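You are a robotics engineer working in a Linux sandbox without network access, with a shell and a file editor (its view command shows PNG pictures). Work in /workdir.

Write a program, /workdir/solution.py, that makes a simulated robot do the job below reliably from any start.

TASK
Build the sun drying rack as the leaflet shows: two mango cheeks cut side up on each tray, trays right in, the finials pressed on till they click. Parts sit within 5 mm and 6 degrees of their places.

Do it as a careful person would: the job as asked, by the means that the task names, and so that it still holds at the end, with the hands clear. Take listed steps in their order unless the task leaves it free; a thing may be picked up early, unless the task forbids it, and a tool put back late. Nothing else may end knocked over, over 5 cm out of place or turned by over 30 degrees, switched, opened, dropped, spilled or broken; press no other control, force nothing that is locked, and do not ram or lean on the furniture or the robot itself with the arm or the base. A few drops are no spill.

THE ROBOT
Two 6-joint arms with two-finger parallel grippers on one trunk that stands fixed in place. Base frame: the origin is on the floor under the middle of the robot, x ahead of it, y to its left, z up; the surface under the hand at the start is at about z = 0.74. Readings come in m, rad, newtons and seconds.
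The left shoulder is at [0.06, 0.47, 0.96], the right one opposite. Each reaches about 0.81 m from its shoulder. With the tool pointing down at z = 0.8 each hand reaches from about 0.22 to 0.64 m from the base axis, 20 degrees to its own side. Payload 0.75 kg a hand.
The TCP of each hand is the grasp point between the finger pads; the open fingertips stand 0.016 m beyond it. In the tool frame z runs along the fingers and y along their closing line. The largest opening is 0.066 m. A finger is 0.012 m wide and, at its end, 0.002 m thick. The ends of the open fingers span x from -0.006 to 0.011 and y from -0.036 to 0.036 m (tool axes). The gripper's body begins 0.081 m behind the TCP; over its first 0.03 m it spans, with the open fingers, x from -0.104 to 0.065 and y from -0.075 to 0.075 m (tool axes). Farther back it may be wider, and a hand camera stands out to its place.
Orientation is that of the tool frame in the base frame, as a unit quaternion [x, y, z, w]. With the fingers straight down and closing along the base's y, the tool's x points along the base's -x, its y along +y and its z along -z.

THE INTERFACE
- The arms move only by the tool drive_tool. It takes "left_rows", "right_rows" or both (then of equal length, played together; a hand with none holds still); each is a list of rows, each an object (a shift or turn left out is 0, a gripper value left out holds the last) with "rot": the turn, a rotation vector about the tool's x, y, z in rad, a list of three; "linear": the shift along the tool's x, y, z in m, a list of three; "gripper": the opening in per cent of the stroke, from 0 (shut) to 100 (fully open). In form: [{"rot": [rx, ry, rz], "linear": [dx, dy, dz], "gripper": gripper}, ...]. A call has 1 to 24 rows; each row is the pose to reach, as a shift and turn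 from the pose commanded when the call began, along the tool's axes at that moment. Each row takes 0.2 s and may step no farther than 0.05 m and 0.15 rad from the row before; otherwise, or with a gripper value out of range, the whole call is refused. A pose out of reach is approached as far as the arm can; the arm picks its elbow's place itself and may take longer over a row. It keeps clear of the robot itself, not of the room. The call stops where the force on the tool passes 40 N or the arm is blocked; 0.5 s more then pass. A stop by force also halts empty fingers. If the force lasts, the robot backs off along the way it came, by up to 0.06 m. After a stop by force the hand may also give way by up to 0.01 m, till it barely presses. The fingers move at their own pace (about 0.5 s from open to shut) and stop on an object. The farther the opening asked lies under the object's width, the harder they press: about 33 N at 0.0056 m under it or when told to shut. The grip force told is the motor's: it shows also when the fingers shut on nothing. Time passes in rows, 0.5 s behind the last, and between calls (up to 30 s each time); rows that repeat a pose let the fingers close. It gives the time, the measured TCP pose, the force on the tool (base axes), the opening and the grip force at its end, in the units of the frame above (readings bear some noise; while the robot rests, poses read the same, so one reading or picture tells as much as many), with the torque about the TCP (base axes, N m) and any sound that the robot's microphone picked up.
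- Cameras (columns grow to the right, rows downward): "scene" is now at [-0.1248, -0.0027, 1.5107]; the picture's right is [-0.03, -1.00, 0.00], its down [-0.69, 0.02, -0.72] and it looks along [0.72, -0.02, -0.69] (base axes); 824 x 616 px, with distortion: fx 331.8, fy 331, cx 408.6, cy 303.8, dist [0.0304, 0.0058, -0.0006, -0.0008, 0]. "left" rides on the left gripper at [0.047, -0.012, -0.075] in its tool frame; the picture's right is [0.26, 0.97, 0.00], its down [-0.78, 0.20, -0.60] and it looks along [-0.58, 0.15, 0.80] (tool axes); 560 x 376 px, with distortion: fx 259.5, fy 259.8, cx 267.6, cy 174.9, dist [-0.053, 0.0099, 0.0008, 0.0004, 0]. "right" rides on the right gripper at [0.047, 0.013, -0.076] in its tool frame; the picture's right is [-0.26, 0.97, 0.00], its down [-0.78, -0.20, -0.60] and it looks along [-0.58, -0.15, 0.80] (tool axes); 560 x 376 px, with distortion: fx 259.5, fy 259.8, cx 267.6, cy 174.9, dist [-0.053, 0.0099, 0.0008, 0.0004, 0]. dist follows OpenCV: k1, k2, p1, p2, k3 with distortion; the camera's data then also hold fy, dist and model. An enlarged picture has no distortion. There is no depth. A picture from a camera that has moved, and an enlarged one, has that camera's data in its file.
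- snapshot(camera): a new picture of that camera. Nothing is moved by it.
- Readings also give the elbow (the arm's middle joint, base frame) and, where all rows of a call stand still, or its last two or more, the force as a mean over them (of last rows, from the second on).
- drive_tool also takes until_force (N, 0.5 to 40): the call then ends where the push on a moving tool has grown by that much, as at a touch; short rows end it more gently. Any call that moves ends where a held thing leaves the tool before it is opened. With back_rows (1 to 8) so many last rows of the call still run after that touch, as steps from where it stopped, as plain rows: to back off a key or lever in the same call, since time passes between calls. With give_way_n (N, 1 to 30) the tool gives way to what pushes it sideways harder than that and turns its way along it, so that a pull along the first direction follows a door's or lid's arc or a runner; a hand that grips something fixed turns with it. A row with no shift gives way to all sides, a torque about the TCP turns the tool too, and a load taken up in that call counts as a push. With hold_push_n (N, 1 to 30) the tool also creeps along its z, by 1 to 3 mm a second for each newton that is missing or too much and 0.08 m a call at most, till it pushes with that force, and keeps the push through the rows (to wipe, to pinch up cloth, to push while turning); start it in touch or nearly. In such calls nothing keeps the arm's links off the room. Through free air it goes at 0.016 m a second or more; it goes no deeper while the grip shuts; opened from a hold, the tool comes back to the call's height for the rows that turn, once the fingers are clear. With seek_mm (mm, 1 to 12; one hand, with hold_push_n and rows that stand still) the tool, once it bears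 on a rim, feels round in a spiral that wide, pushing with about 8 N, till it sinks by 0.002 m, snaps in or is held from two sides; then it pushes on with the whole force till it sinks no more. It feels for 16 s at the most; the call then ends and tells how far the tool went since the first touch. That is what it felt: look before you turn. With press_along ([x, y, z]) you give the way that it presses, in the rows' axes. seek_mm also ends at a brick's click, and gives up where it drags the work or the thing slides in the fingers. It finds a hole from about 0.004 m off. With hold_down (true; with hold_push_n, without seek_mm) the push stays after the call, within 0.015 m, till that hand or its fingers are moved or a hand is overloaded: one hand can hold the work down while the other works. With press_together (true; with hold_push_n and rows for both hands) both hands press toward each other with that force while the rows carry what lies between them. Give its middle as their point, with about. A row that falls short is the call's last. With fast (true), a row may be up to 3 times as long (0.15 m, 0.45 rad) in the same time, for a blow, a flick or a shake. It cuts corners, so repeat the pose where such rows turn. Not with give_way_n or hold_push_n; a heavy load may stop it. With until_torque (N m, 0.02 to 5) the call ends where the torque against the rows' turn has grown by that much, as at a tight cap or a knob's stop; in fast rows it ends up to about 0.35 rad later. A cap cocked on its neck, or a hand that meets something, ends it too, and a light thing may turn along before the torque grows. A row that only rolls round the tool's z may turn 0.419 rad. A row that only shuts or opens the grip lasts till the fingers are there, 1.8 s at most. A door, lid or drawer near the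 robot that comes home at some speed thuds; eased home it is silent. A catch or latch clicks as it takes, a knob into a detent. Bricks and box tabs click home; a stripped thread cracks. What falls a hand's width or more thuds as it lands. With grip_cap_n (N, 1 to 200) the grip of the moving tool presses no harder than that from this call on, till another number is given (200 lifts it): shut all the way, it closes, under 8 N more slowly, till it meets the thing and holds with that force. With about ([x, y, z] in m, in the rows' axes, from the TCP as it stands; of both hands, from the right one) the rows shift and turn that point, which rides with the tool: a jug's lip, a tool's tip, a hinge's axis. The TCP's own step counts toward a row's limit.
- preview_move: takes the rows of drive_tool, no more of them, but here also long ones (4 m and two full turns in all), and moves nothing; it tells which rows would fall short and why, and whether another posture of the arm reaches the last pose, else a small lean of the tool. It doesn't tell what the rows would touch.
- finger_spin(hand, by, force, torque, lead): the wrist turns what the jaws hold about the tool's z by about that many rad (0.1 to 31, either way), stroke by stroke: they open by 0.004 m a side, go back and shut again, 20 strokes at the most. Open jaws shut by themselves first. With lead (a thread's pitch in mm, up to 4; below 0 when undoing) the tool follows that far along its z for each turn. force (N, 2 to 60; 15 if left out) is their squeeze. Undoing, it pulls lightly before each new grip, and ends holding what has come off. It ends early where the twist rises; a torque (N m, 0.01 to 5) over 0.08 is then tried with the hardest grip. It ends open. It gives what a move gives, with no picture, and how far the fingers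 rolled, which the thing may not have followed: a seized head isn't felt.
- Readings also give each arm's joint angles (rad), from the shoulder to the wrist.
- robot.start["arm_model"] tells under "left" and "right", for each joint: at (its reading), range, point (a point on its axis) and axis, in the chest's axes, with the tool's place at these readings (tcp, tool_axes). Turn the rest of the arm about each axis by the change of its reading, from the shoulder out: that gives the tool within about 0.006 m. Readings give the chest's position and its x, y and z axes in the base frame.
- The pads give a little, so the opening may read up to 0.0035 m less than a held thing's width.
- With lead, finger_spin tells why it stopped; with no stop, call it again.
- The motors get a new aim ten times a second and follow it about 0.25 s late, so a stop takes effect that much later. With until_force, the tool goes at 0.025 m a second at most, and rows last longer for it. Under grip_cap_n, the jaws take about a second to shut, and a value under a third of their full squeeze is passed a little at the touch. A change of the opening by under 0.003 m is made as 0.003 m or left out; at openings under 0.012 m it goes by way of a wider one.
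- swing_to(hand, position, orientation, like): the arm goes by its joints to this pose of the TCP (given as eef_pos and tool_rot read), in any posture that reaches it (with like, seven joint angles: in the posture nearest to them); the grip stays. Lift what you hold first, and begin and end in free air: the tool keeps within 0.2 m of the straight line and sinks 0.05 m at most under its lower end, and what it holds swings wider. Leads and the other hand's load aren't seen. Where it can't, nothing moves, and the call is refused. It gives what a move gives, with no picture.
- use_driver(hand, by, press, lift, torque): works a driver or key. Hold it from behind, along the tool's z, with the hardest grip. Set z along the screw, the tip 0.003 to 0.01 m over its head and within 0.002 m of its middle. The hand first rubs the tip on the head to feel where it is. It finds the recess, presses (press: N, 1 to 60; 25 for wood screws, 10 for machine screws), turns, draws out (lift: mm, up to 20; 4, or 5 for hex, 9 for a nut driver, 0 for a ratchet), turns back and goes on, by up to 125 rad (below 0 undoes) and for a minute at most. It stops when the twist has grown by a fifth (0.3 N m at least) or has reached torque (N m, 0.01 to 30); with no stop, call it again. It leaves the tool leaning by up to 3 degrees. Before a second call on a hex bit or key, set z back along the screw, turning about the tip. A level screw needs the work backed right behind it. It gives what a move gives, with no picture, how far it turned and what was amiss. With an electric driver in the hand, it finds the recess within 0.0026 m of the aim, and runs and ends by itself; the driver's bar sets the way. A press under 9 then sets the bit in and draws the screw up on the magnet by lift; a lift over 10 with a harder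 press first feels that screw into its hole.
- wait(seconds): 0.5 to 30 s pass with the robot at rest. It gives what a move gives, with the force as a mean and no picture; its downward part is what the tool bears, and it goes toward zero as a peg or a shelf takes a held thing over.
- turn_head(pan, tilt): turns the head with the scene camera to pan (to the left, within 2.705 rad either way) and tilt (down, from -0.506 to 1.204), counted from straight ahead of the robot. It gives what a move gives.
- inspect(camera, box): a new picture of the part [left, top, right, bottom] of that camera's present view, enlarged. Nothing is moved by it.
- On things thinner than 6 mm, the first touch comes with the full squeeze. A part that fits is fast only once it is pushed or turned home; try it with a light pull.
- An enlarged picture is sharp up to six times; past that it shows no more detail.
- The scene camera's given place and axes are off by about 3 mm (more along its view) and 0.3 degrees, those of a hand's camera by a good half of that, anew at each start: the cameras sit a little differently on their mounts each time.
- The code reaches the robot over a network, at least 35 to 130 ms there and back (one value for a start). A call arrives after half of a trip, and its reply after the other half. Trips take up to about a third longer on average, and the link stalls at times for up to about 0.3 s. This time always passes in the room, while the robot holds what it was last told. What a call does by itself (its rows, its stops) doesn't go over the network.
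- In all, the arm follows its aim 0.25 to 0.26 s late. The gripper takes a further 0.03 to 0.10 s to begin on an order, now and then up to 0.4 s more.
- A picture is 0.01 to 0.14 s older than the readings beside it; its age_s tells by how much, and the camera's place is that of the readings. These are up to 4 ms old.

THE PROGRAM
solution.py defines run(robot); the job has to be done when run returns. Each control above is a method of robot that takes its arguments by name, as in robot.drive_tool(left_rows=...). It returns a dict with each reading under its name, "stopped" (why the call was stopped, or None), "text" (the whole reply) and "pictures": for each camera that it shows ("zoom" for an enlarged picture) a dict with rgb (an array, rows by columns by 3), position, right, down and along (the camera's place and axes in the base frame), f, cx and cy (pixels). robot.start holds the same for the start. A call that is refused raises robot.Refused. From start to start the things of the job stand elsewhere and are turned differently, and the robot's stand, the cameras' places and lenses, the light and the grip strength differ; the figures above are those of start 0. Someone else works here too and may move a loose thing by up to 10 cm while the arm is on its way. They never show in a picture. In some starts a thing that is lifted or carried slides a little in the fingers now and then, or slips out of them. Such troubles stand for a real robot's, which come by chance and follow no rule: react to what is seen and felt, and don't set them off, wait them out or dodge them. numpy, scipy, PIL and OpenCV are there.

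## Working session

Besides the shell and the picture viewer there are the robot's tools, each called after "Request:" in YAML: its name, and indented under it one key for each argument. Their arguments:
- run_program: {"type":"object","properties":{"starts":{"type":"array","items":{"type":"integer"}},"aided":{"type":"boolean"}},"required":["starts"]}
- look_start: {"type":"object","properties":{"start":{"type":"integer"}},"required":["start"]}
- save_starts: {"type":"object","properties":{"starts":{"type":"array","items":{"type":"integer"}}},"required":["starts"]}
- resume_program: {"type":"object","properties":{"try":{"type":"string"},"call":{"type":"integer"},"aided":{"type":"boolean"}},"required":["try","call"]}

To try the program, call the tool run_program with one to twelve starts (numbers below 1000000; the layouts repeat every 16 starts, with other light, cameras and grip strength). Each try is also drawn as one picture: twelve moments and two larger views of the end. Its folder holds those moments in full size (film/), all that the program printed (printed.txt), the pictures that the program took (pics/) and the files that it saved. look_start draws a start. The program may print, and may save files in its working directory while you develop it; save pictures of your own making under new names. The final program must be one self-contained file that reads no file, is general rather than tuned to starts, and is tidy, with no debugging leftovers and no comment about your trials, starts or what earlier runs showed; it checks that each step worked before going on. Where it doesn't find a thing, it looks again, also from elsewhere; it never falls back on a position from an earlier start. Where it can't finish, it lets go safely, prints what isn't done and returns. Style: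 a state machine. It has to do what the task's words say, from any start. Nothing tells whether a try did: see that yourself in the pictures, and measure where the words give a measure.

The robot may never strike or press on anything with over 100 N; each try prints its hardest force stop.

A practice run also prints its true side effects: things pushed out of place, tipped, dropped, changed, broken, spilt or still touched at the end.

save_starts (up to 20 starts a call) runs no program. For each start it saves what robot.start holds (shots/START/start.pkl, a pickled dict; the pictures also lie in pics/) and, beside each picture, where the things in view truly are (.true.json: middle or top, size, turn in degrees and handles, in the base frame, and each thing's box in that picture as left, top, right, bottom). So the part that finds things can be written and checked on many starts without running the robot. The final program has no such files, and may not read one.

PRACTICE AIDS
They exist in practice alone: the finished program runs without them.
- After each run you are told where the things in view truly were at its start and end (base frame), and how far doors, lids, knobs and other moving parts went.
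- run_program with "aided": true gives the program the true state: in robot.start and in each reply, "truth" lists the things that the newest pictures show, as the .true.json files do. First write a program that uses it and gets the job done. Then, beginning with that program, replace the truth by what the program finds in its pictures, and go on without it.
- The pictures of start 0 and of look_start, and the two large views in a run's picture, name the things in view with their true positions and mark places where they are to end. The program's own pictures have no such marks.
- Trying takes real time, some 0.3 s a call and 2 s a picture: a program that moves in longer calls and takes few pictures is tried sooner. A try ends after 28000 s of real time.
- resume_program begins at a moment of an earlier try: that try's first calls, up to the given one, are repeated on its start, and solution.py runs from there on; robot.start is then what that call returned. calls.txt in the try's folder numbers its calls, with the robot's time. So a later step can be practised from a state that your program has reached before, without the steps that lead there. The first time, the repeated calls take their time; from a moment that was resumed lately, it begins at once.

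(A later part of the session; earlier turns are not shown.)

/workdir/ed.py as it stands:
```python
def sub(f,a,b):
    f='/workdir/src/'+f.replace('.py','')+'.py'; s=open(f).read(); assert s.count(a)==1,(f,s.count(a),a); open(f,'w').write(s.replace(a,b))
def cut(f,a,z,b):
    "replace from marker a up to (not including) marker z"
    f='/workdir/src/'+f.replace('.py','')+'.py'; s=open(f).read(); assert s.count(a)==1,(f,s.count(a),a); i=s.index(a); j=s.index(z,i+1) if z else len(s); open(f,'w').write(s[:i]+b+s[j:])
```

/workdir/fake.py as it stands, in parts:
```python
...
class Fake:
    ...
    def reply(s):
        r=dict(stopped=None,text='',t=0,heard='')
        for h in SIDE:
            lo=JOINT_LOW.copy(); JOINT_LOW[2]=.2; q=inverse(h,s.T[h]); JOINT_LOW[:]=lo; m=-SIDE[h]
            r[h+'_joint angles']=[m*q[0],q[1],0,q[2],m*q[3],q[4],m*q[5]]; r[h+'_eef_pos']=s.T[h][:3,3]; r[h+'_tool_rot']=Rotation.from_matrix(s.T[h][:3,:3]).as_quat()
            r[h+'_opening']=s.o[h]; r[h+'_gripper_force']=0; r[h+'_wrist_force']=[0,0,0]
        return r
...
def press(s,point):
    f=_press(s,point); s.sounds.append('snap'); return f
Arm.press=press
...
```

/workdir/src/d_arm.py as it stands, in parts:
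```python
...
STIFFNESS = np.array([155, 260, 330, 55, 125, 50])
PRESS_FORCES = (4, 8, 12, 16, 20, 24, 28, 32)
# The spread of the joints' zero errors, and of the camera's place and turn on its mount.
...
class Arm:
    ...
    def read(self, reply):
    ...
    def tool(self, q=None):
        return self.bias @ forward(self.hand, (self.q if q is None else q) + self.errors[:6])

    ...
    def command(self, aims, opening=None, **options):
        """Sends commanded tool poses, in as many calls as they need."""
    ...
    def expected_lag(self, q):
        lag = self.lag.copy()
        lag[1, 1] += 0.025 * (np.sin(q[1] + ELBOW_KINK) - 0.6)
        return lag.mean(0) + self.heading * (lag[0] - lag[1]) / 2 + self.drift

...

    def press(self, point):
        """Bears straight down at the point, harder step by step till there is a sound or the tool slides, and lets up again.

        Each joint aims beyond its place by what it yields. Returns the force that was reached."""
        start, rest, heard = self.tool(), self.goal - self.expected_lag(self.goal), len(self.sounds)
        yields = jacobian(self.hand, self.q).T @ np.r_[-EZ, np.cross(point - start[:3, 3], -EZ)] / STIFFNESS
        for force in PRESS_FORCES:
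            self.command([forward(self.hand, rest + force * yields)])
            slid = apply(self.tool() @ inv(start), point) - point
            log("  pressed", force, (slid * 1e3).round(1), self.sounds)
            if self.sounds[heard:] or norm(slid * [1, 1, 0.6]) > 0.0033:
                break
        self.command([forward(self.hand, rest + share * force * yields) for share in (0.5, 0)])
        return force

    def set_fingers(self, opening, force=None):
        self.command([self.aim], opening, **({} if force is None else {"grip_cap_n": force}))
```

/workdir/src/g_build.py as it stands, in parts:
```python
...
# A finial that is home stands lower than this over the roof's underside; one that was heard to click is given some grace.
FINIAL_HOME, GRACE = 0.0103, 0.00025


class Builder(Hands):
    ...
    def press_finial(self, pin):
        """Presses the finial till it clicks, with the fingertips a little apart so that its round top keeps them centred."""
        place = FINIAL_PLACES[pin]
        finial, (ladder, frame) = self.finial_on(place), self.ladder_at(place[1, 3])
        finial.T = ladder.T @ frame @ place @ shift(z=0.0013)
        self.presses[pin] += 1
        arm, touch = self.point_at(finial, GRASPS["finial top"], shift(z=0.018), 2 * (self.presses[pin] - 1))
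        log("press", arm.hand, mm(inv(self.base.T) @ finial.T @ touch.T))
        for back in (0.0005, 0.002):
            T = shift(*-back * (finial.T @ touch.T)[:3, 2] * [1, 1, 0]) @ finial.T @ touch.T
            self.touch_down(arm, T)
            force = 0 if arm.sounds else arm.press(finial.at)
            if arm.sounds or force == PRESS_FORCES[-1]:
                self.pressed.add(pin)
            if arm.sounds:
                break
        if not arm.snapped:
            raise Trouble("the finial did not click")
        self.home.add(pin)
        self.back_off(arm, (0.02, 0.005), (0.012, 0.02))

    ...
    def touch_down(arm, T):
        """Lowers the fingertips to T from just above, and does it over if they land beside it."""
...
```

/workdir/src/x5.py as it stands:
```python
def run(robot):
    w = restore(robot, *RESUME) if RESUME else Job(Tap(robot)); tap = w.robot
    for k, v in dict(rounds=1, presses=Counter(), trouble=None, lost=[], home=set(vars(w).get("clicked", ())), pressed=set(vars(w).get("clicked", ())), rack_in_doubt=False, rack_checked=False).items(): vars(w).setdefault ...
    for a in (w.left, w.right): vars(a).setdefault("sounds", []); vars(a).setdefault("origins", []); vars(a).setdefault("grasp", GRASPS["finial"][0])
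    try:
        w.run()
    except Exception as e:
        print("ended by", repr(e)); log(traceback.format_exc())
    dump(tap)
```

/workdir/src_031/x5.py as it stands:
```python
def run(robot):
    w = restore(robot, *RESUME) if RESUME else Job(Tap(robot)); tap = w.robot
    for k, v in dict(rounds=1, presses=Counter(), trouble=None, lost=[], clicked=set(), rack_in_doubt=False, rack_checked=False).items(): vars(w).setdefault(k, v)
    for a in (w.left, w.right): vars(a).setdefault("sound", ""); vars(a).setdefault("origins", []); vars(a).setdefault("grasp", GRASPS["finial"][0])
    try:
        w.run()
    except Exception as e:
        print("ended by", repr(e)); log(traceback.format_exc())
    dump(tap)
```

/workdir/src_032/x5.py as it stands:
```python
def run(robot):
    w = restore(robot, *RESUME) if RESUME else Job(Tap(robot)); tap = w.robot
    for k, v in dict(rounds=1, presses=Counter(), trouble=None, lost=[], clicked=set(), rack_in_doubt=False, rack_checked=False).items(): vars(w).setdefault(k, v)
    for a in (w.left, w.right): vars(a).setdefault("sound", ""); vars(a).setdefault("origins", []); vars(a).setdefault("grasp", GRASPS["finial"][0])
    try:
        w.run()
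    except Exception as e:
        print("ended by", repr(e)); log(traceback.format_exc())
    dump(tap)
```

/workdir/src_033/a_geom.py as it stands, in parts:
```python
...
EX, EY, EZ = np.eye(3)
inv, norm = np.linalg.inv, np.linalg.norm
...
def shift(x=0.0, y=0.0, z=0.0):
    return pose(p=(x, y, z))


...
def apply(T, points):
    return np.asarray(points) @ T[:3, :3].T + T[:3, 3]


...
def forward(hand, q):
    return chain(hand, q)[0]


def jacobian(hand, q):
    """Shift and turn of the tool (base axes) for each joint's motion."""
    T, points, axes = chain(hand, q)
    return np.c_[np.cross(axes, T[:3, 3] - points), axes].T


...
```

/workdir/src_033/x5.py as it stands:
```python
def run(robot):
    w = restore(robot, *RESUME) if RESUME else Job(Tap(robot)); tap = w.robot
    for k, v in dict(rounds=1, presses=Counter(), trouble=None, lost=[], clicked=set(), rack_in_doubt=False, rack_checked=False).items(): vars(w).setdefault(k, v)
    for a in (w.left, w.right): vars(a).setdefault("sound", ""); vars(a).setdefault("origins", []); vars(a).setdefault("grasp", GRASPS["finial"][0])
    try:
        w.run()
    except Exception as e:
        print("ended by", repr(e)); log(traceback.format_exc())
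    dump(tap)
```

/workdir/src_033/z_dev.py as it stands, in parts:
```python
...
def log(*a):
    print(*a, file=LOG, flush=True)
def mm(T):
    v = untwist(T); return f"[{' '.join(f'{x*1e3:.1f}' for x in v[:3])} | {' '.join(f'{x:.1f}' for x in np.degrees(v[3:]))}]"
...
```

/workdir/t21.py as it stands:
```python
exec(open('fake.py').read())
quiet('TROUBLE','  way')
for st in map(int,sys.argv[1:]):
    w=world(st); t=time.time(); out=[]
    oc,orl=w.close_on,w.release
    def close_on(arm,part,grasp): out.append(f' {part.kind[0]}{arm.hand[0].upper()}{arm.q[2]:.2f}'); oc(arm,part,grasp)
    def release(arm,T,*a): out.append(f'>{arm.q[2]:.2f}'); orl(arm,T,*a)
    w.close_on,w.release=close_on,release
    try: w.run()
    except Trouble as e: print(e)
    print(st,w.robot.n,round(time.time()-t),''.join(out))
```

```bash
cd /workdir && cat > e1.py <<'EOF'
from ed import *
cut('d_arm','    def press(self, point):','    def set_fingers','''    def press(self, point):
        """Bears straight down at the point, harder step by step till there is a sound or the tool slides, and lets up again.

        Each joint aims beyond its place by what it yields. Returns the force that was reached and how the tool slid."""
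        start, rest = self.tool(), self.goal - self.expected_lag(self.goal)
        yields = jacobian(self.hand, self.q).T @ np.r_[-EZ, np.cross(point - start[:3, 3], -EZ)] / STIFFNESS
        for force in PRESS_FORCES:
            self.command([forward(self.hand, rest + force * yields)])
            slid = apply(self.tool() @ inv(start), point) - point
            log("  pressed", force, (slid * 1e3).round(1), self.sounds, self.reply[self.hand + "_wrist_force"])
            if self.sounds or norm(slid * [1, 1, 0.6]) > 0.0033 or norm(self.reply[self.hand + "_wrist_force"]) > 32:
                break
        self.command([forward(self.hand, rest + share * force * yields) for share in (0.5, 0)])
        if (self.tool() - start)[2, 3] > 0.02:  # The arm has backed off by itself, and taken its aim along.
            self.aim, self.goal = forward(self.hand, self.q - self.expected_lag(self.q)), self.q
        return force, slid

''')
sub('d_arm','(4, 8, 12, 16, 20, 24, 28, 32)','(4, 8, 12, 16, 20, 24, 27, 30)')
cut('g_build','        log("press", arm.hand','        if not arm.snapped:','''        T = finial.T @ touch.T
        log("press", arm.hand, mm(inv(self.base.T) @ T))
        for _ in range(2):
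            self.touch_down(arm, T)
            force, slid = (0, 0 * EZ) if arm.sounds else arm.press(finial.at)
            if arm.sounds or force >= FIRM_PRESS:
                self.pressed.add(pin)
            if arm.sounds:
                break
            T = shift(*np.clip(-0.6 * slid[:2], -0.0015, 0.0015)) @ T
''')
sub('g_build','FINIAL_HOME, GRACE = 0.0103, 0.00025\n','FINIAL_HOME, GRACE = 0.0103, 0.00025\nFIRM_PRESS = 24\n')
EOF
python3 e1.py; sed -i "s/^    f=_press/    f=_press/" fake.py; ./mk.sh x5.py; timeout 500 python3 t21.py 2 | cut -c1-100
```

```text
The rack is built.
2 380 20  lR1.78>0.88 lR0.95 lR1.58>0.95 cR1.23>1.44 tL1.70>0.86 tR0.87>1.43 cR1.44>1.01 cR1.86>0.81
```

Request:
run_program:
  starts: [100,101,102,103,104,105,106,107,108,109,110,113]

```text
start 100: the program ran to its end; ended at 1172 s after 798 calls; force stops 0; side effects: none; picture: runs/041_start100/film.png
truly, at the start (base frame, m): ladder side middle [0.525, -0.207, 0.842], turned -90.0 degrees; ladder side middle [0.525, -0.272, 0.842], turned -90.0 degrees; cane tray middle [0.523, 0.118, 0.757], turned -90.0 degrees; mango cheek middle [0.322, -0.232, 0.759], turned 0.0 degrees; mango cheek middle [0.401, -0.158, 0.759], turned 0.0 degrees; cane tray middle [0.523, 0.283, 0.757], turned -90.0 degrees; mango cheek middle [0.322, -0.337, 0.759], turned 5.0 degrees; mango cheek middle [0.397, -0.337, 0.759], turned 0.0 degrees; cane tray middle [0.361, 0.283, 0.757], turned -90.0 degrees; mango cheek middle [0.315, -0.453, 0.759], turned 100.0 degrees; mango cheek middle [0.418, -0.438, 0.759], turned 178.0 degrees; net roof middle [0.558, -0.388, 0.763], turned 99.0 degrees; red finial middle [0.309, 0.133, 0.758], turned 162.0 degrees; red finial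 middle [0.407, 0.184, 0.758], turned 17.0 degrees; red finial middle [0.369, 0.03, 0.758], turned 144.0 degrees; red finial middle [0.385, 0.098, 0.758], turned -90.0 degrees
truly, at the end (base frame, m): ladder side middle [0.521, -0.007, 0.85], turned -90.0 degrees; ladder side middle [0.521, -0.127, 0.85], turned 90.0 degrees; cane tray middle [0.503, -0.066, 0.795], turned -90.0 degrees; mango cheek middle [0.519, -0.095, 0.801], turned 90.0 degrees; cane tray middle [0.501, -0.066, 0.887], turned -90.0 degrees; mango cheek middle [0.519, -0.092, 0.847], turned 91.0 degrees; cane tray middle [0.504, -0.066, 0.841], turned -90.0 degrees; mango cheek middle [0.517, -0.039, 0.893], turned 89.0 degrees; mango cheek middle [0.519, -0.094, 0.893], turned -88.0 degrees; net roof middle [0.521, -0.067, 0.937], turned 90.0 degrees; red finial middle [0.475, -0.002, 0.942], turned -166.0 degrees; red finial middle [0.567, -0.002, 0.942], turned 8.0 degrees; red finial middle [0.567, -0.131, 0.942], turned 147.0 degrees; red finial middle [0.475, -0.131, 0.942], turned -90.0 degrees; rack work board middle [0.44, -0.067, 0.752], turned -90.0 degrees; rack plinth middle [0.52, -0.067, 0.76], turned -90.0 degrees
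The rack is built.

start 101: the program ran to its end; ended at 1431 s after 999 calls; force stops 0; side effects: none; picture: runs/041_start101/film.png
truly, at the start (base frame, m): ladder side middle [0.625, -0.207, 0.842], turned -90.0 degrees; ladder side middle [0.625, -0.272, 0.842], turned -90.0 degrees; cane tray middle [0.623, 0.118, 0.757], turned -90.0 degrees; mango cheek middle [0.391, -0.181, 0.759], turned 55.0 degrees; mango cheek middle [0.497, -0.232, 0.759], turned -5.0 degrees; cane tray middle [0.623, 0.283, 0.757], turned -90.0 degrees; mango cheek middle [0.422, -0.337, 0.759], turned 5.0 degrees; mango cheek middle [0.497, -0.337, 0.759], turned 0.0 degrees; cane tray middle [0.461, 0.283, 0.757], turned -90.0 degrees; mango cheek middle [0.411, -0.435, 0.759], turned -25.0 degrees; mango cheek middle [0.497, -0.442, 0.759], turned 5.0 degrees; net roof middle [0.662, -0.411, 0.763], turned -157.0 degrees; red finial middle [0.411, 0.166, 0.758], turned -117.0 degrees; red finial middle [0.485, 0.158, 0.758], turned -90.0 degrees; red finial middle [0.447, -0.009, 0.758], turned -87.0 degrees; red finial middle [0.514, 0.065, 0.758], turned -87.0 degrees
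truly, at the end (base frame, m): ladder side middle [0.621, -0.007, 0.85], turned -90.0 degrees; ladder side middle [0.621, -0.127, 0.85], turned 90.0 degrees; cane tray middle [0.604, -0.066, 0.795], turned -90.0 degrees; mango cheek middle [0.621, -0.094, 0.801], turned 90.0 degrees; cane tray middle [0.603, -0.067, 0.887], turned -90.0 degrees; mango cheek middle [0.618, -0.096, 0.847], turned 91.0 degrees; cane tray middle [0.603, -0.067, 0.841], turned -90.0 degrees; mango cheek middle [0.619, -0.094, 0.893], turned -90.0 degrees; mango cheek middle [0.62, -0.04, 0.893], turned 89.0 degrees; net roof middle [0.621, -0.066, 0.937], turned -90.0 degrees; red finial middle [0.667, -0.002, 0.942], turned -167.0 degrees; red finial middle [0.575, -0.002, 0.942], turned -76.0 degrees; red finial middle [0.667, -0.132, 0.942], turned -94.0 degrees; red finial middle [0.575, -0.131, 0.942], turned -88.0 degrees
The rack is built.

start 102: the program ran to its end; ended at 1314 s after 891 calls; force stops 0; side effects: none; picture: runs/041_start102/film.png
truly, at the start (base frame, m): ladder side middle [0.575, -0.157, 0.842], turned -90.0 degrees; ladder side middle [0.575, -0.222, 0.842], turned -90.0 degrees; cane tray middle [0.573, 0.168, 0.757], turned -90.0 degrees; mango cheek middle [0.373, -0.15, 0.759], turned 90.0 degrees; mango cheek middle [0.447, -0.182, 0.759], turned -5.0 degrees; cane tray middle [0.573, 0.333, 0.757], turned -90.0 degrees; mango cheek middle [0.359, -0.321, 0.759], turned -95.0 degrees; mango cheek middle [0.447, -0.287, 0.759], turned 0.0 degrees; cane tray middle [0.398, 0.327, 0.757], turned -16.0 degrees; mango cheek middle [0.366, -0.405, 0.759], turned 119.0 degrees; mango cheek middle [0.447, -0.392, 0.759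], turned 5.0 degrees; net roof middle [0.603, -0.34, 0.763], turned -149.0 degrees; red finial middle [0.349, 0.215, 0.758], turned -46.0 degrees; red finial middle [0.422, 0.205, 0.758], turned 5.0 degrees; red finial middle [0.363, 0.086, 0.758], turned -24.0 degrees; red finial middle [0.427, 0.035, 0.758], turned -40.0 degrees
truly, at the end (base frame, m): ladder side middle [0.575, 0.045, 0.85], turned -92.0 degrees; ladder side middle [0.571, -0.075, 0.85], turned 88.0 degrees; cane tray middle [0.555, -0.014, 0.795], turned -91.0 degrees; mango cheek middle [0.572, -0.042, 0.801], turned 90.0 degrees; cane tray middle [0.556, -0.014, 0.887], turned -92.0 degrees; mango cheek middle [0.573, 0.012, 0.847], turned -91.0 degrees; mango cheek middle [0.571, -0.043, 0.847], turned 88.0 degrees; cane tray middle [0.555, -0.014, 0.841], turned -91.0 degrees; mango cheek middle [0.574, 0.012, 0.893], turned -92.0 degrees; mango cheek middle [0.57, -0.041, 0.893], turned 89.0 degrees; net roof middle [0.573, -0.015, 0.937], turned -92.0 degrees; red finial middle [0.53, 0.052, 0.942], turned -32.0 degrees; red finial middle [0.622, 0.048, 0.942], turned -14.0 degrees; red finial middle [0.525, -0.078, 0.942], turned -17.0 degrees; red finial middle [0.617, -0.082, 0.942], turned -34.0 degrees
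The rack is built.

start 103: the program ran to its end; ended at 1220 s after 831 calls; force stops 0; side effects: none; picture: runs/041_start103/film.png
truly, at the start (base frame, m): ladder side middle [0.575, -0.157, 0.842], turned -90.0 degrees; ladder side middle [0.575, -0.222, 0.842], turned -90.0 degrees; cane tray middle [0.573, 0.168, 0.757], turned -90.0 degrees; mango cheek middle [0.372, -0.182, 0.759], turned 0.0 degrees; mango cheek middle [0.445, -0.157, 0.759], turned 151.0 degrees; cane tray middle [0.573, 0.333, 0.757], turned -90.0 degrees; mango cheek middle [0.372, -0.287, 0.759], turned 5.0 degrees; mango cheek middle [0.447, -0.287, 0.759], turned 0.0 degrees; cane tray middle [0.411, 0.333, 0.757], turned -90.0 degrees; mango cheek middle [0.372, -0.392, 0.759], turned 10.0 degrees; mango cheek middle [0.447, -0.392, 0.759], turned 5.0 degrees; net roof middle [0.596, -0.357, 0.763], turned -3.0 degrees; red finial middle [0.392, 0.207, 0.758], turned 8.0 degrees; red finial middle [0.432, 0.218, 0.758], turned 17.0 degrees; red finial middle [0.373, 0.074, 0.758], turned 77.0 degrees; red finial middle [0.428, 0.049, 0.758], turned 168.0 degrees
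truly, at the end (base frame, m): ladder side middle [0.571, 0.042, 0.851], turned -90.0 degrees; ladder side middle [0.571, -0.077, 0.85], turned 90.0 degrees; cane tray middle [0.553, -0.016, 0.795], turned -90.0 degrees; mango cheek middle [0.569, -0.043, 0.801], turned 89.0 degrees; cane tray middle [0.553, -0.017, 0.887], turned -90.0 degrees; mango cheek middle [0.569, 0.008, 0.847], turned 91.0 degrees; mango cheek middle [0.569, -0.047, 0.847], turned 91.0 degrees; cane tray middle [0.553, -0.017, 0.841], turned -90.0 degrees; mango cheek middle [0.567, 0.01, 0.893], turned 89.0 degrees; mango cheek middle [0.569, -0.044, 0.893], turned 92.0 degrees; net roof middle [0.571, -0.018, 0.937], turned -90.0 degrees; red finial middle [0.525, 0.046, 0.942], turned -3.0 degrees; red finial middle [0.617, 0.046, 0.942], turned 47.0 degrees; red finial middle [0.617, -0.082, 0.942], turned 56.0 degrees; red finial middle [0.525, -0.082, 0.942], turned 175.0 degrees
The rack is built.

start 104: the program ran to its end; ended at 1053 s after 733 calls; force stops 0; side effects: none; picture: runs/041_start104/film.png
truly, at the start (base frame, m): ladder side middle [0.575, -0.157, 0.842], turned -90.0 degrees; ladder side middle [0.575, -0.222, 0.842], turned -90.0 degrees; cane tray middle [0.572, 0.168, 0.757], turned -90.0 degrees; mango cheek middle [0.402, -0.086, 0.759], turned 153.0 degrees; mango cheek middle [0.447, -0.182, 0.759], turned -5.0 degrees; cane tray middle [0.572, 0.333, 0.757], turned -90.0 degrees; mango cheek middle [0.349, -0.278, 0.759], turned 151.0 degrees; mango cheek middle [0.447, -0.287, 0.759], turned 0.0 degrees; cane tray middle [0.41, 0.333, 0.757], turned -90.0 degrees; mango cheek middle [0.372, -0.392, 0.759], turned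 10.0 degrees; mango cheek middle [0.447, -0.392, 0.759], turned 5.0 degrees; net roof middle [0.575, -0.359, 0.763], turned -90.0 degrees; red finial middle [0.36, 0.205, 0.758], turned 95.0 degrees; red finial middle [0.435, 0.208, 0.758], turned -90.0 degrees; red finial middle [0.363, 0.077, 0.758], turned -64.0 degrees; red finial middle [0.423, 0.078, 0.758], turned -134.0 degrees
truly, at the end (base frame, m): ladder side middle [0.571, 0.044, 0.85], turned -90.0 degrees; ladder side middle [0.571, -0.076, 0.851], turned 90.0 degrees; cane tray middle [0.554, -0.016, 0.795], turned -90.0 degrees; cane tray middle [0.553, -0.016, 0.887], turned -90.0 degrees; mango cheek middle [0.568, 0.012, 0.847], turned 91.0 degrees; mango cheek middle [0.57, -0.042, 0.847], turned 91.0 degrees; cane tray middle [0.553, -0.016, 0.841], turned -90.0 degrees; mango cheek middle [0.57, 0.011, 0.893], turned 90.0 degrees; mango cheek middle [0.57, -0.044, 0.893], turned 90.0 degrees; net roof middle [0.571, -0.016, 0.937], turned -90.0 degrees; red finial middle [0.525, 0.049, 0.942], turned 102.0 degrees; red finial middle [0.617, 0.049, 0.942], turned -72.0 degrees; red finial middle [0.617, -0.08, 0.942], turned -75.0 degrees; red finial middle [0.525, -0.08, 0.942], turned -132.0 degrees
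The rack is built.

start 105: the program ran to its end; ended at 1179 s after 841 calls; force stops 0; side effects: none; picture: runs/041_start105/film.png
truly, at the start (base frame, m): ladder side middle [0.575, -0.157, 0.842], turned -90.0 degrees; ladder side middle [0.575, -0.222, 0.842], turned -90.0 degrees; cane tray middle [0.573, 0.168, 0.757], turned -90.0 degrees; mango cheek middle [0.391, -0.077, 0.759], turned -90.0 degrees; mango cheek middle [0.447, -0.182, 0.759], turned -5.0 degrees; cane tray middle [0.573, 0.333, 0.757], turned -90.0 degrees; mango cheek middle [0.368, -0.236, 0.759], turned 167.0 degrees; mango cheek middle [0.447, -0.287, 0.759], turned 0.0 degrees; cane tray middle [0.411, 0.333, 0.757], turned -90.0 degrees; mango cheek middle [0.363, -0.387, 0.759], turned 112.0 degrees; mango cheek middle [0.447, -0.392, 0.759], turned 5.0 degrees; net roof middle [0.575, -0.359, 0.763], turned -90.0 degrees; red finial middle [0.375, 0.208, 0.758], turned -90.0 degrees; red finial middle [0.435, 0.208, 0.758], turned -90.0 degrees; red finial middle [0.372, 0.097, 0.758], turned 139.0 degrees; red finial middle [0.422, 0.104, 0.758], turned -69.0 degrees
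truly, at the end (base frame, m): ladder side middle [0.571, 0.043, 0.85], turned -90.0 degrees; ladder side middle [0.571, -0.076, 0.85], turned 90.0 degrees; cane tray middle [0.554, -0.016, 0.795], turned -90.0 degrees; mango cheek middle [0.57, -0.044, 0.801], turned -91.0 degrees; cane tray middle [0.553, -0.016, 0.887], turned -90.0 degrees; mango cheek middle [0.57, -0.044, 0.847], turned -89.0 degrees; mango cheek middle [0.568, 0.011, 0.847], turned -89.0 degrees; cane tray middle [0.554, -0.016, 0.841], turned -90.0 degrees; mango cheek middle [0.569, -0.044, 0.893], turned 89.0 degrees; mango cheek middle [0.568, 0.012, 0.893], turned 90.0 degrees; net roof middle [0.57, -0.017, 0.937], turned -90.0 degrees; red finial middle [0.525, 0.048, 0.942], turned -89.0 degrees; red finial middle [0.617, 0.048, 0.942], turned -99.0 degrees; red finial middle [0.617, -0.081, 0.942], turned 140.0 degrees; red finial middle [0.525, -0.081, 0.942], turned -76.0 degrees
The rack is built.

start 106: the program ran to its end; ended at 1160 s after 855 calls; force stops 0; side effects: none; picture: runs/041_start106/film.png
truly, at the start (base frame, m): ladder side middle [0.575, -0.207, 0.842], turned -90.0 degrees; ladder side middle [0.575, -0.272, 0.842], turned -90.0 degrees; cane tray middle [0.573, 0.118, 0.757], turned -90.0 degrees; mango cheek middle [0.386, -0.132, 0.759], turned -37.0 degrees; mango cheek middle [0.452, -0.24, 0.759], turned 129.0 degrees; cane tray middle [0.573, 0.283, 0.757], turned -90.0 degrees; mango cheek middle [0.372, -0.337, 0.759], turned 5.0 degrees; mango cheek middle [0.447, -0.337, 0.759], turned 0.0 degrees; cane tray middle [0.411, 0.283, 0.757], turned -90.0 degrees; mango cheek middle [0.372, -0.442, 0.759], turned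 10.0 degrees; mango cheek middle [0.447, -0.442, 0.759], turned 5.0 degrees; net roof middle [0.585, -0.417, 0.763], turned 44.0 degrees; red finial middle [0.391, 0.154, 0.758], turned 37.0 degrees; red finial middle [0.433, 0.181, 0.758], turned 96.0 degrees; red finial middle [0.375, 0.098, 0.758], turned -90.0 degrees; red finial middle [0.407, 0.039, 0.758], turned -84.0 degrees
truly, at the end (base frame, m): ladder side middle [0.571, -0.007, 0.85], turned -90.0 degrees; ladder side middle [0.57, -0.127, 0.85], turned 90.0 degrees; cane tray middle [0.553, -0.067, 0.795], turned -89.0 degrees; mango cheek middle [0.57, -0.096, 0.801], turned -90.0 degrees; cane tray middle [0.553, -0.067, 0.887], turned -90.0 degrees; mango cheek middle [0.569, -0.093, 0.847], turned 90.0 degrees; cane tray middle [0.553, -0.066, 0.841], turned -90.0 degrees; mango cheek middle [0.568, -0.042, 0.893], turned 91.0 degrees; mango cheek middle [0.569, -0.095, 0.893], turned 89.0 degrees; net roof middle [0.571, -0.067, 0.937], turned 90.0 degrees; red finial middle [0.525, -0.002, 0.942], turned 44.0 degrees; red finial middle [0.617, -0.002, 0.942], turned 112.0 degrees; red finial middle [0.524, -0.131, 0.942], turned -79.0 degrees; red finial middle [0.616, -0.132, 0.942], turned -77.0 degrees; rack work board middle [0.49, -0.067, 0.752], turned -90.0 degrees; rack plinth middle [0.57, -0.067, 0.76], turned -90.0 degrees
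The rack is built.

start 107: the program ran to its end; ended at 1149 s after 819 calls; force stops 0; side effects: none; picture: runs/041_start107/film.png
truly, at the start (base frame, m): ladder side middle [0.575, -0.157, 0.842], turned -90.0 degrees; ladder side middle [0.575, -0.222, 0.842], turned -90.0 degrees; cane tray middle [0.573, 0.168, 0.757], turned -90.0 degrees; mango cheek middle [0.372, -0.182, 0.759], turned 0.0 degrees; mango cheek middle [0.454, -0.129, 0.759], turned 0.0 degrees; cane tray middle [0.573, 0.333, 0.757], turned -90.0 degrees; mango cheek middle [0.372, -0.287, 0.759], turned 5.0 degrees; mango cheek middle [0.447, -0.287, 0.759], turned 0.0 degrees; cane tray middle [0.411, 0.333, 0.757], turned -90.0 degrees; mango cheek middle [0.353, -0.421, 0.759], turned -48.0 degrees; mango cheek middle [0.447, -0.392, 0.759], turned 5.0 degrees; net roof middle [0.634, -0.367, 0.763], turned 17.0 degrees; red finial middle [0.356, 0.215, 0.758], turned 162.0 degrees; red finial middle [0.435, 0.208, 0.758], turned -90.0 degrees; red finial middle [0.412, 0.11, 0.758], turned 131.0 degrees; red finial middle [0.447, 0.047, 0.758], turned -76.0 degrees
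truly, at the end (base frame, m): ladder side middle [0.571, 0.043, 0.85], turned -90.0 degrees; ladder side middle [0.571, -0.077, 0.85], turned 90.0 degrees; cane tray middle [0.553, -0.016, 0.795], turned -90.0 degrees; mango cheek middle [0.571, -0.045, 0.801], turned 91.0 degrees; cane tray middle [0.554, -0.016, 0.887], turned -90.0 degrees; mango cheek middle [0.569, 0.011, 0.847], turned 90.0 degrees; mango cheek middle [0.571, -0.043, 0.847], turned 92.0 degrees; cane tray middle [0.554, -0.016, 0.841], turned -90.0 degrees; mango cheek middle [0.57, 0.013, 0.893], turned 89.0 degrees; mango cheek middle [0.57, -0.044, 0.893], turned 90.0 degrees; net roof middle [0.571, -0.017, 0.937], turned 90.0 degrees; red finial middle [0.617, 0.048, 0.942], turned -170.0 degrees; red finial middle [0.525, 0.048, 0.942], turned -99.0 degrees; red finial middle [0.525, -0.082, 0.942], turned 128.0 degrees; red finial middle [0.617, -0.082, 0.942], turned -108.0 degrees
The rack is built.

start 108: the program ran to its end; ended at 1085 s after 781 calls; force stops 0; side effects: none; picture: runs/041_start108/film.png
truly, at the start (base frame, m): ladder side middle [0.575, -0.157, 0.842], turned -90.0 degrees; ladder side middle [0.575, -0.222, 0.842], turned -90.0 degrees; cane tray middle [0.573, 0.168, 0.757], turned -90.0 degrees; mango cheek middle [0.419, -0.067, 0.759], turned -78.0 degrees; mango cheek middle [0.438, -0.16, 0.759], turned -63.0 degrees; cane tray middle [0.573, 0.333, 0.757], turned -90.0 degrees; mango cheek middle [0.372, -0.287, 0.759], turned 5.0 degrees; mango cheek middle [0.447, -0.287, 0.759], turned 0.0 degrees; cane tray middle [0.411, 0.333, 0.757], turned -90.0 degrees; mango cheek middle [0.372, -0.392, 0.759], turned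 10.0 degrees; mango cheek middle [0.447, -0.392, 0.759], turned 5.0 degrees; net roof middle [0.575, -0.359, 0.763], turned -90.0 degrees; red finial middle [0.375, 0.208, 0.758], turned -90.0 degrees; red finial middle [0.455, 0.237, 0.758], turned -58.0 degrees; red finial middle [0.381, 0.083, 0.758], turned 162.0 degrees; red finial middle [0.462, 0.123, 0.758], turned 39.0 degrees
truly, at the end (base frame, m): ladder side middle [0.571, 0.043, 0.85], turned -90.0 degrees; ladder side middle [0.571, -0.077, 0.85], turned 90.0 degrees; cane tray middle [0.553, -0.016, 0.795], turned -90.0 degrees; mango cheek middle [0.571, -0.043, 0.801], turned -91.0 degrees; cane tray middle [0.554, -0.016, 0.887], turned -90.0 degrees; mango cheek middle [0.571, -0.043, 0.847], turned 91.0 degrees; cane tray middle [0.554, -0.016, 0.841], turned -90.0 degrees; mango cheek middle [0.571, 0.012, 0.893], turned 89.0 degrees; mango cheek middle [0.571, -0.043, 0.893], turned 91.0 degrees; net roof middle [0.571, -0.017, 0.937], turned -90.0 degrees; red finial middle [0.525, 0.048, 0.942], turned -92.0 degrees; red finial middle [0.617, 0.048, 0.942], turned -36.0 degrees; red finial middle [0.617, -0.082, 0.942], turned 161.0 degrees; red finial middle [0.525, -0.082, 0.942], turned 48.0 degrees
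The rack is built.

start 109: the program ran to its end; ended at 1172 s after 831 calls; force stops 0; side effects: none; picture: runs/041_start109/film.png
truly, at the start (base frame, m): ladder side middle [0.525, -0.207, 0.842], turned -90.0 degrees; ladder side middle [0.525, -0.272, 0.842], turned -90.0 degrees; cane tray middle [0.523, 0.118, 0.757], turned -90.0 degrees; mango cheek middle [0.328, -0.162, 0.759], turned -173.0 degrees; mango cheek middle [0.414, -0.187, 0.759], turned -178.0 degrees; cane tray middle [0.56, 0.281, 0.757], turned 16.0 degrees; mango cheek middle [0.322, -0.337, 0.759], turned 5.0 degrees; mango cheek middle [0.397, -0.337, 0.759], turned 0.0 degrees; cane tray middle [0.361, 0.283, 0.757], turned -90.0 degrees; mango cheek middle [0.322, -0.442, 0.759], turned 10.0 degrees; mango cheek middle [0.409, -0.442, 0.759], turned -162.0 degrees; net roof middle [0.584, -0.391, 0.763], turned 104.0 degrees; red finial middle [0.331, 0.174, 0.758], turned 176.0 degrees; red finial middle [0.371, 0.144, 0.758], turned 149.0 degrees; red finial middle [0.311, 0.071, 0.758], turned 97.0 degrees; red finial middle [0.418, -0.002, 0.758], turned -43.0 degrees
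truly, at the end (base frame, m): ladder side middle [0.521, -0.007, 0.851], turned -90.0 degrees; ladder side middle [0.521, -0.126, 0.85], turned 90.0 degrees; cane tray middle [0.503, -0.066, 0.795], turned -90.0 degrees; mango cheek middle [0.519, -0.093, 0.801], turned -89.0 degrees; cane tray middle [0.504, -0.067, 0.887], turned -90.0 degrees; mango cheek middle [0.521, -0.095, 0.847], turned 91.0 degrees; cane tray middle [0.504, -0.067, 0.841], turned -90.0 degrees; mango cheek middle [0.519, -0.04, 0.893], turned 91.0 degrees; mango cheek middle [0.522, -0.095, 0.893], turned -90.0 degrees; net roof middle [0.521, -0.067, 0.937], turned 90.0 degrees; red finial middle [0.567, -0.003, 0.942], turned -157.0 degrees; red finial middle [0.475, -0.003, 0.942], turned 130.0 degrees; red finial middle [0.475, -0.131, 0.942], turned 103.0 degrees; red finial middle [0.567, -0.131, 0.942], turned -66.0 degrees; rack work board middle [0.44, -0.067, 0.752], turned -90.0 degrees; rack plinth middle [0.52, -0.067, 0.76], turned -90.0 degrees
The rack is built.

start 110: the program ran to its end; ended at 1165 s after 788 calls; force stops 0; side effects: none; picture: runs/041_start110/film.png
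truly, at the start (base frame, m): ladder side middle [0.525, -0.207, 0.842], turned -90.0 degrees; ladder side middle [0.525, -0.272, 0.842], turned -90.0 degrees; cane tray middle [0.523, 0.118, 0.757], turned -90.0 degrees; mango cheek middle [0.306, -0.203, 0.759], turned 60.0 degrees; mango cheek middle [0.401, -0.113, 0.759], turned -20.0 degrees; cane tray middle [0.523, 0.283, 0.757], turned -90.0 degrees; mango cheek middle [0.322, -0.337, 0.759], turned 5.0 degrees; mango cheek middle [0.397, -0.337, 0.759], turned 0.0 degrees; cane tray middle [0.331, 0.273, 0.757], turned -11.0 degrees; mango cheek middle [0.322, -0.442, 0.759], turned 10.0 degrees; mango cheek middle [0.397, -0.442, 0.759], turned 5.0 degrees; net roof middle [0.564, -0.396, 0.763], turned 20.0 degrees; red finial middle [0.321, 0.143, 0.758], turned 145.0 degrees; red finial middle [0.373, 0.165, 0.758], turned -153.0 degrees; red finial middle [0.342, 0.023, 0.758], turned 46.0 degrees; red finial middle [0.367, 0.104, 0.758], turned 140.0 degrees
truly, at the end (base frame, m): ladder side middle [0.52, -0.008, 0.85], turned -90.0 degrees; ladder side middle [0.52, -0.127, 0.85], turned 90.0 degrees; cane tray middle [0.503, -0.068, 0.795], turned -90.0 degrees; cane tray middle [0.503, -0.067, 0.887], turned -90.0 degrees; mango cheek middle [0.518, -0.04, 0.847], turned 89.0 degrees; mango cheek middle [0.519, -0.095, 0.847], turned 91.0 degrees; cane tray middle [0.503, -0.067, 0.841], turned -90.0 degrees; mango cheek middle [0.52, -0.039, 0.893], turned 90.0 degrees; mango cheek middle [0.518, -0.094, 0.893], turned 90.0 degrees; net roof middle [0.52, -0.067, 0.937], turned 90.0 degrees; red finial middle [0.474, -0.003, 0.942], turned 149.0 degrees; red finial middle [0.566, -0.003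, 0.942], turned -129.0 degrees; red finial middle [0.566, -0.132, 0.942], turned 40.0 degrees; red finial middle [0.474, -0.132, 0.942], turned 152.0 degrees; rack work board middle [0.44, -0.067, 0.752], turned -90.0 degrees; rack plinth middle [0.52, -0.067, 0.76], turned -90.0 degrees
The rack is built.

start 113: the program ran to its end; ended at 1220 s after 857 calls; force stops 0; side effects: none; picture: runs/041_start113/film.png
truly, at the start (base frame, m): ladder side middle [0.525, -0.157, 0.842], turned -90.0 degrees; ladder side middle [0.525, -0.222, 0.842], turned -90.0 degrees; cane tray middle [0.523, 0.168, 0.757], turned -90.0 degrees; mango cheek middle [0.322, -0.182, 0.759], turned 0.0 degrees; mango cheek middle [0.398, -0.073, 0.759], turned -43.0 degrees; cane tray middle [0.523, 0.333, 0.757], turned -90.0 degrees; mango cheek middle [0.322, -0.287, 0.759], turned 5.0 degrees; mango cheek middle [0.397, -0.287, 0.759], turned 0.0 degrees; cane tray middle [0.361, 0.333, 0.757], turned -90.0 degrees; mango cheek middle [0.322, -0.392, 0.759], turned 10.0 degrees; mango cheek middle [0.397, -0.392, 0.759], turned 5.0 degrees; net roof middle [0.559, -0.328, 0.763], turned 9.0 degrees; red finial middle [0.325, 0.208, 0.758], turned -90.0 degrees; red finial middle [0.385, 0.208, 0.758], turned -90.0 degrees; red finial middle [0.31, 0.17, 0.758], turned 127.0 degrees; red finial middle [0.367, 0.076, 0.758], turned -106.0 degrees
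truly, at the end (base frame, m): ladder side middle [0.521, 0.043, 0.85], turned -90.0 degrees; ladder side middle [0.52, -0.077, 0.85], turned 90.0 degrees; cane tray middle [0.503, -0.016, 0.795], turned -90.0 degrees; cane tray middle [0.502, -0.017, 0.887], turned -90.0 degrees; mango cheek middle [0.518, 0.009, 0.847], turned 91.0 degrees; mango cheek middle [0.519, -0.043, 0.847], turned 92.0 degrees; cane tray middle [0.503, -0.016, 0.841], turned -90.0 degrees; mango cheek middle [0.517, 0.01, 0.893], turned 91.0 degrees; mango cheek middle [0.517, -0.044, 0.893], turned 92.0 degrees; net roof middle [0.521, -0.017, 0.937], turned -90.0 degrees; red finial middle [0.567, 0.048, 0.942], turned -79.0 degrees; red finial middle [0.475, 0.047, 0.942], turned -92.0 degrees; red finial middle [0.474, -0.082, 0.942], turned 125.0 degrees; red finial middle [0.566, -0.082, 0.942], turned -110.0 degrees; rack work board middle [0.44, -0.017, 0.752], turned -90.0 degrees
The rack is built.
```

```bash
cd /workdir; cp -r src src_041; ls runs/041_start102 | grep -v ck_; grep -H -E "TROUBLE|pop|thud" runs/041_start*/log.txt | sed 's/runs.041_start//;s/.log.txt//' | cut -c1-150; grep -H "heights" runs/041_start*/log.txt | sed 's/runs.041_start//;s/.log.txt//' | cut -c1-110; python3 - <<'EOF'
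import glob,re
for f in sorted(glob.glob('/workdir/runs/041_start*/log.txt')):
    out=[];last=None
    L=open(f).read().split('\n')
    for i,l in enumerate(L):
        if l.startswith('press '): out.append(' '+l.split()[1][0]+':')
        if l.startswith('  pressed') and not any(x.startswith('  pressed') for x in L[i+1:i+3] ):
            v=[float(x) for x in re.findall(r'-?\d+\.\d*',l.split(']')[0])]
            out.append(l.split()[1]+('*' if 'snap' in l else '')+'(%.1f)'%((v[0]**2+v[1]**2)**.5))
    print(f[23:26],''.join(out))
EOF
```

```text
calls.txt
film
film.png
log.pkl
log.txt
pics
printed.txt
solution.py
100:TROUBLE 127 the fingers missed the cheek
101:TROUBLE 209 the tray slipped out of the fingers
101:TROUBLE 349 the tray slipped out of the fingers
102:TROUBLE 397 the tray slipped out of the fingers
102:TROUBLE 583 the cheek slipped out of the fingers
102:TROUBLE 745 the finial is not where it was
103:TROUBLE 230 the tray slipped out of the fingers
103:TROUBLE 607 the roof is not where it was
105:TROUBLE 117 the ladder does not go into its place
105:TROUBLE 223 the tray is not where it was
106:TROUBLE 446 the tray slipped out of the fingers
110:TROUBLE 317 the tray is not in its place
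110:TROUBLE 427 the tray slipped out of the fingers
113:TROUBLE 153 the fingers missed the cheek
100:  heights {} set() set()
100:  heights {0: 9.41, 1: 9.59, 2: 9.8, 3: 10.06} {0, 1, 2, 3} {0, 1, 2, 3}
101:  heights {0: 9.55, 1: 9.47, 2: 9.9, 3: 9.85} {0, 1, 2, 3} {0, 1, 2, 3}
102:  heights {0: 9.53} {0} {0}
102:  heights {0: 9.52, 1: 9.51, 2: 9.91, 3: 9.98} {0, 1, 2, 3} {0, 1, 2, 3}
103:  heights {0: 9.56, 1: 9.43, 2: 9.8, 3: 9.78} {0, 1, 2, 3} {0, 1, 2, 3}
104:  heights {0: 9.49, 1: 9.52, 2: 9.73, 3: 9.77} {0, 1, 2, 3} {0, 1, 2, 3}
105:  heights {} set() set()
105:  heights {0: 9.63, 1: 9.77, 2: 9.8, 3: 9.99} {0, 1, 2, 3} {0, 1, 2, 3}
106:  heights {0: 9.43, 1: 9.58, 2: 9.86, 3: 10.08} {0, 1, 2, 3} {0, 1, 2, 3}
107:  heights {0: 9.63, 1: 9.64, 2: 10.06, 3: 10.03} {0, 1, 2, 3} {0, 1, 2, 3}
108:  heights {0: 9.54, 1: 9.74, 2: 9.76, 3: 9.94} {0, 1, 2, 3} {0, 1, 2, 3}
109:  heights {0: 9.41, 1: 9.57, 2: 9.69, 3: 9.79} {0, 1, 2, 3} {0, 1, 2, 3}
110:  heights {} set() set()
110:  heights {0: 9.51, 1: 9.59, 2: 10.02, 3: 10.21} {0, 1, 2, 3} {0, 1, 2, 3}
113:  heights {} set() set()
113:  heights {0: 9.58, 1: 9.51, 2: 9.91, 3: 9.85} {0, 1, 2, 3} {0, 1, 2, 3}
100  r:16*(1.0) r:4*(0.7) r:16*(1.2) r:8*(0.6)
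101  r:20*(0.7) l:8*(0.5) r:12*(1.0) l:16*(1.5)
102  r:16*(0.5) l:8*(1.8) r:16*(0.6) r:4*(0.9)
103  r:16*(0.7) l:16*(0.9) r:8*(0.9) r:16*(2.9)
104  r:8*(1.3) l:8*(1.1) r:16*(1.6) l:12*(0.7)
105  r:4*(1.1) l:4*(1.2) r:20*(2.1) l:12*(0.4)
106  r:12*(1.5) r:4*(2.0) r:12*(0.1) r:16*(3.0)
107  r:12*(1.1) l:12*(1.2) r:12*(0.3) r:8*(0.9)
108  r:4*(0.6) l:12*(2.3) r:8*(1.2) l:12*(0.7)
109  r:12*(0.9) r:24*(0.9) r:20*(1.1) r:4*(1.1)
110  r:12*(1.1) r:12*(0.4) r:12*(0.5) r:16*(1.0)
113  r:20*(0.6) l:8*(0.3) r:30(2.3) r:16*(0.2)
```

```bash
cd /workdir && python3 - <<'EOF'
import glob,re
for f in sorted(glob.glob('/workdir/runs/041_start*/log.txt')):
    L=open(f).read().split('\n')
    l=[l for l in L if l.startswith('  rack')][-1]
    print(f[23:26], l.split(']')[0][10:], [m.split()[0] for m in re.findall(r"'tray', \d+, [\d.]+, '\[([^\]]*)",l)], [x.split('[')[1].split()[0] for x in L if x.startswith('  confirm') and 'tray' in x])
EOF
grep -n "base \[" runs/041_start102/log.txt | sed 's/moved.*base/base/' | awk '{print $3,$7,$8,$13}' | tr '\n' ';'; echo; grep -n "checkpoint" runs/041_start102/log.txt | awk '{print $3,$4}' | tr '\n' ';'
```

```text
100  [0.2 0.9 0.0 | 0.0 -0.0 0.0 ['-17.0', '-17.7', '-19.4'] ['-0.2', '-0.9', '-0.8', '-0.4', '-1.3', '-2.5']
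101  [-0.4 0.7 0.0 | 0.0 -0.0 -0.3 ['-17.9', '-18.0', '-17.3'] ['-0.3', '-0.4', '-0.8', '-0.9', '-1.1', '-1.1']
102  [2.7 3.1 0.0 | 0.0 -0.0 -1.9 ['-18.2', '-18.1', '-18.5'] ['-1.0', '-0.3', '-1.0', '-0.9', '-1.1', '-0.6']
103  [-0.2 0.6 0.0 | 0.0 -0.0 -0.0 ['-18.1', '-17.6', '-17.7'] ['-1.2', '-0.8', '-1.2', '-1.3', '-1.4', '-0.5']
104  [-0.2 1.3 0.0 | 0.0 -0.0 0.1 ['-17.8', '-17.3', '-18.0'] ['-1.6', '-0.5', '-1.0', '-1.1', '-1.9', '-1.2']
105  [0.0 1.2 0.0 | 0.0 -0.0 0.1 ['-17.5', '-17.8', '-17.3'] ['-1.1', '-0.6', '-1.3', '-0.7', '-2.1', '-1.2']
106  [-0.3 1.0 0.0 | 0.0 -0.0 -0.1 ['-17.5', '-18.1', '-18.1'] ['-0.9', '-1.1', '-1.0', '-0.7', '-0.9', '-0.8']
107  [-0.1 1.1 0.0 | 0.0 -0.0 -0.2 ['-17.1', '-17.3', '-17.1'] ['-1.0', '-0.8', '-0.7', '-0.4', '-1.9', '-0.6']
108  [-0.3 0.9 0.0 | 0.0 -0.0 -0.2 ['-17.4', '-17.7', '-17.6'] ['-1.4', '-0.9', '-0.7', '-0.6', '-1.1', '-0.8']
109  [0.4 0.1 0.0 | 0.0 -0.0 -0.1 ['-17.5', '-17.7', '-17.8'] ['-0.0', '-1.2', '-0.9', '-0.9', '-1.2', '-0.9']
110  [-0.4 1.4 -0.0 | 0.0 -0.0 -0.2 ['-17.9', '-17.9', '-18.1'] ['-0.3', '-0.9', '-2.7', '-0.8', '-0.9', '-1.1']
113  [-0.3 0.9 0.0 | 0.0 -0.0 0.0 ['-17.0', '-17.9', '-17.8'] ['-0.5', '-0.7', '-0.2', '-0.1', '-1.5', '-1.1']
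base | 0.0 ;67 [-0.5 -0.1 -0.1];107 [-0.4 0.2 -0.2];175 [-0.0 0.8 -0.2];266 [-0.0 0.3 -0.1];301 [-0.0 0.3 -0.2];490 [1.5 2.0 -1.6];536 [2.5 2.4 -1.8];642 [2.5 2.2 -1.9];673 [2.2 2.0 -1.9];709 [2.2 1.7 -1.8];779 [1.4 1.8 -2.0];816 [1.8 1.8 -1.9];854 [2.1 1.6 -1.8];
0 survey;54 stand_ladder;81 stand_ladder;143 move_aside;161 slide_in;199 draw_out;219 lay_cheek;237 lay_cheek;253 slide_in;285 slide_in;335 draw_out;355 lay_cheek;372 lay_cheek;388 slide_in;397 recover;398 search;408 bring_tray;424 move_aside;440 lay_cheek;460 lay_cheek;476 slide_in;520 slide_in;555 draw_out;575 lay_cheek;583 recover;584 search;594 lay_cheek;611 lay_cheek;628 slide_in;661 lay_roof;696 set_finial;729 press_finial;743 set_finial;745 recover;745 check_rack;755 search;765 set_finial;792 press_finial;805 set_finial;828 press_finial;842 set_finial;866 press_finial;880 check_rack;
```

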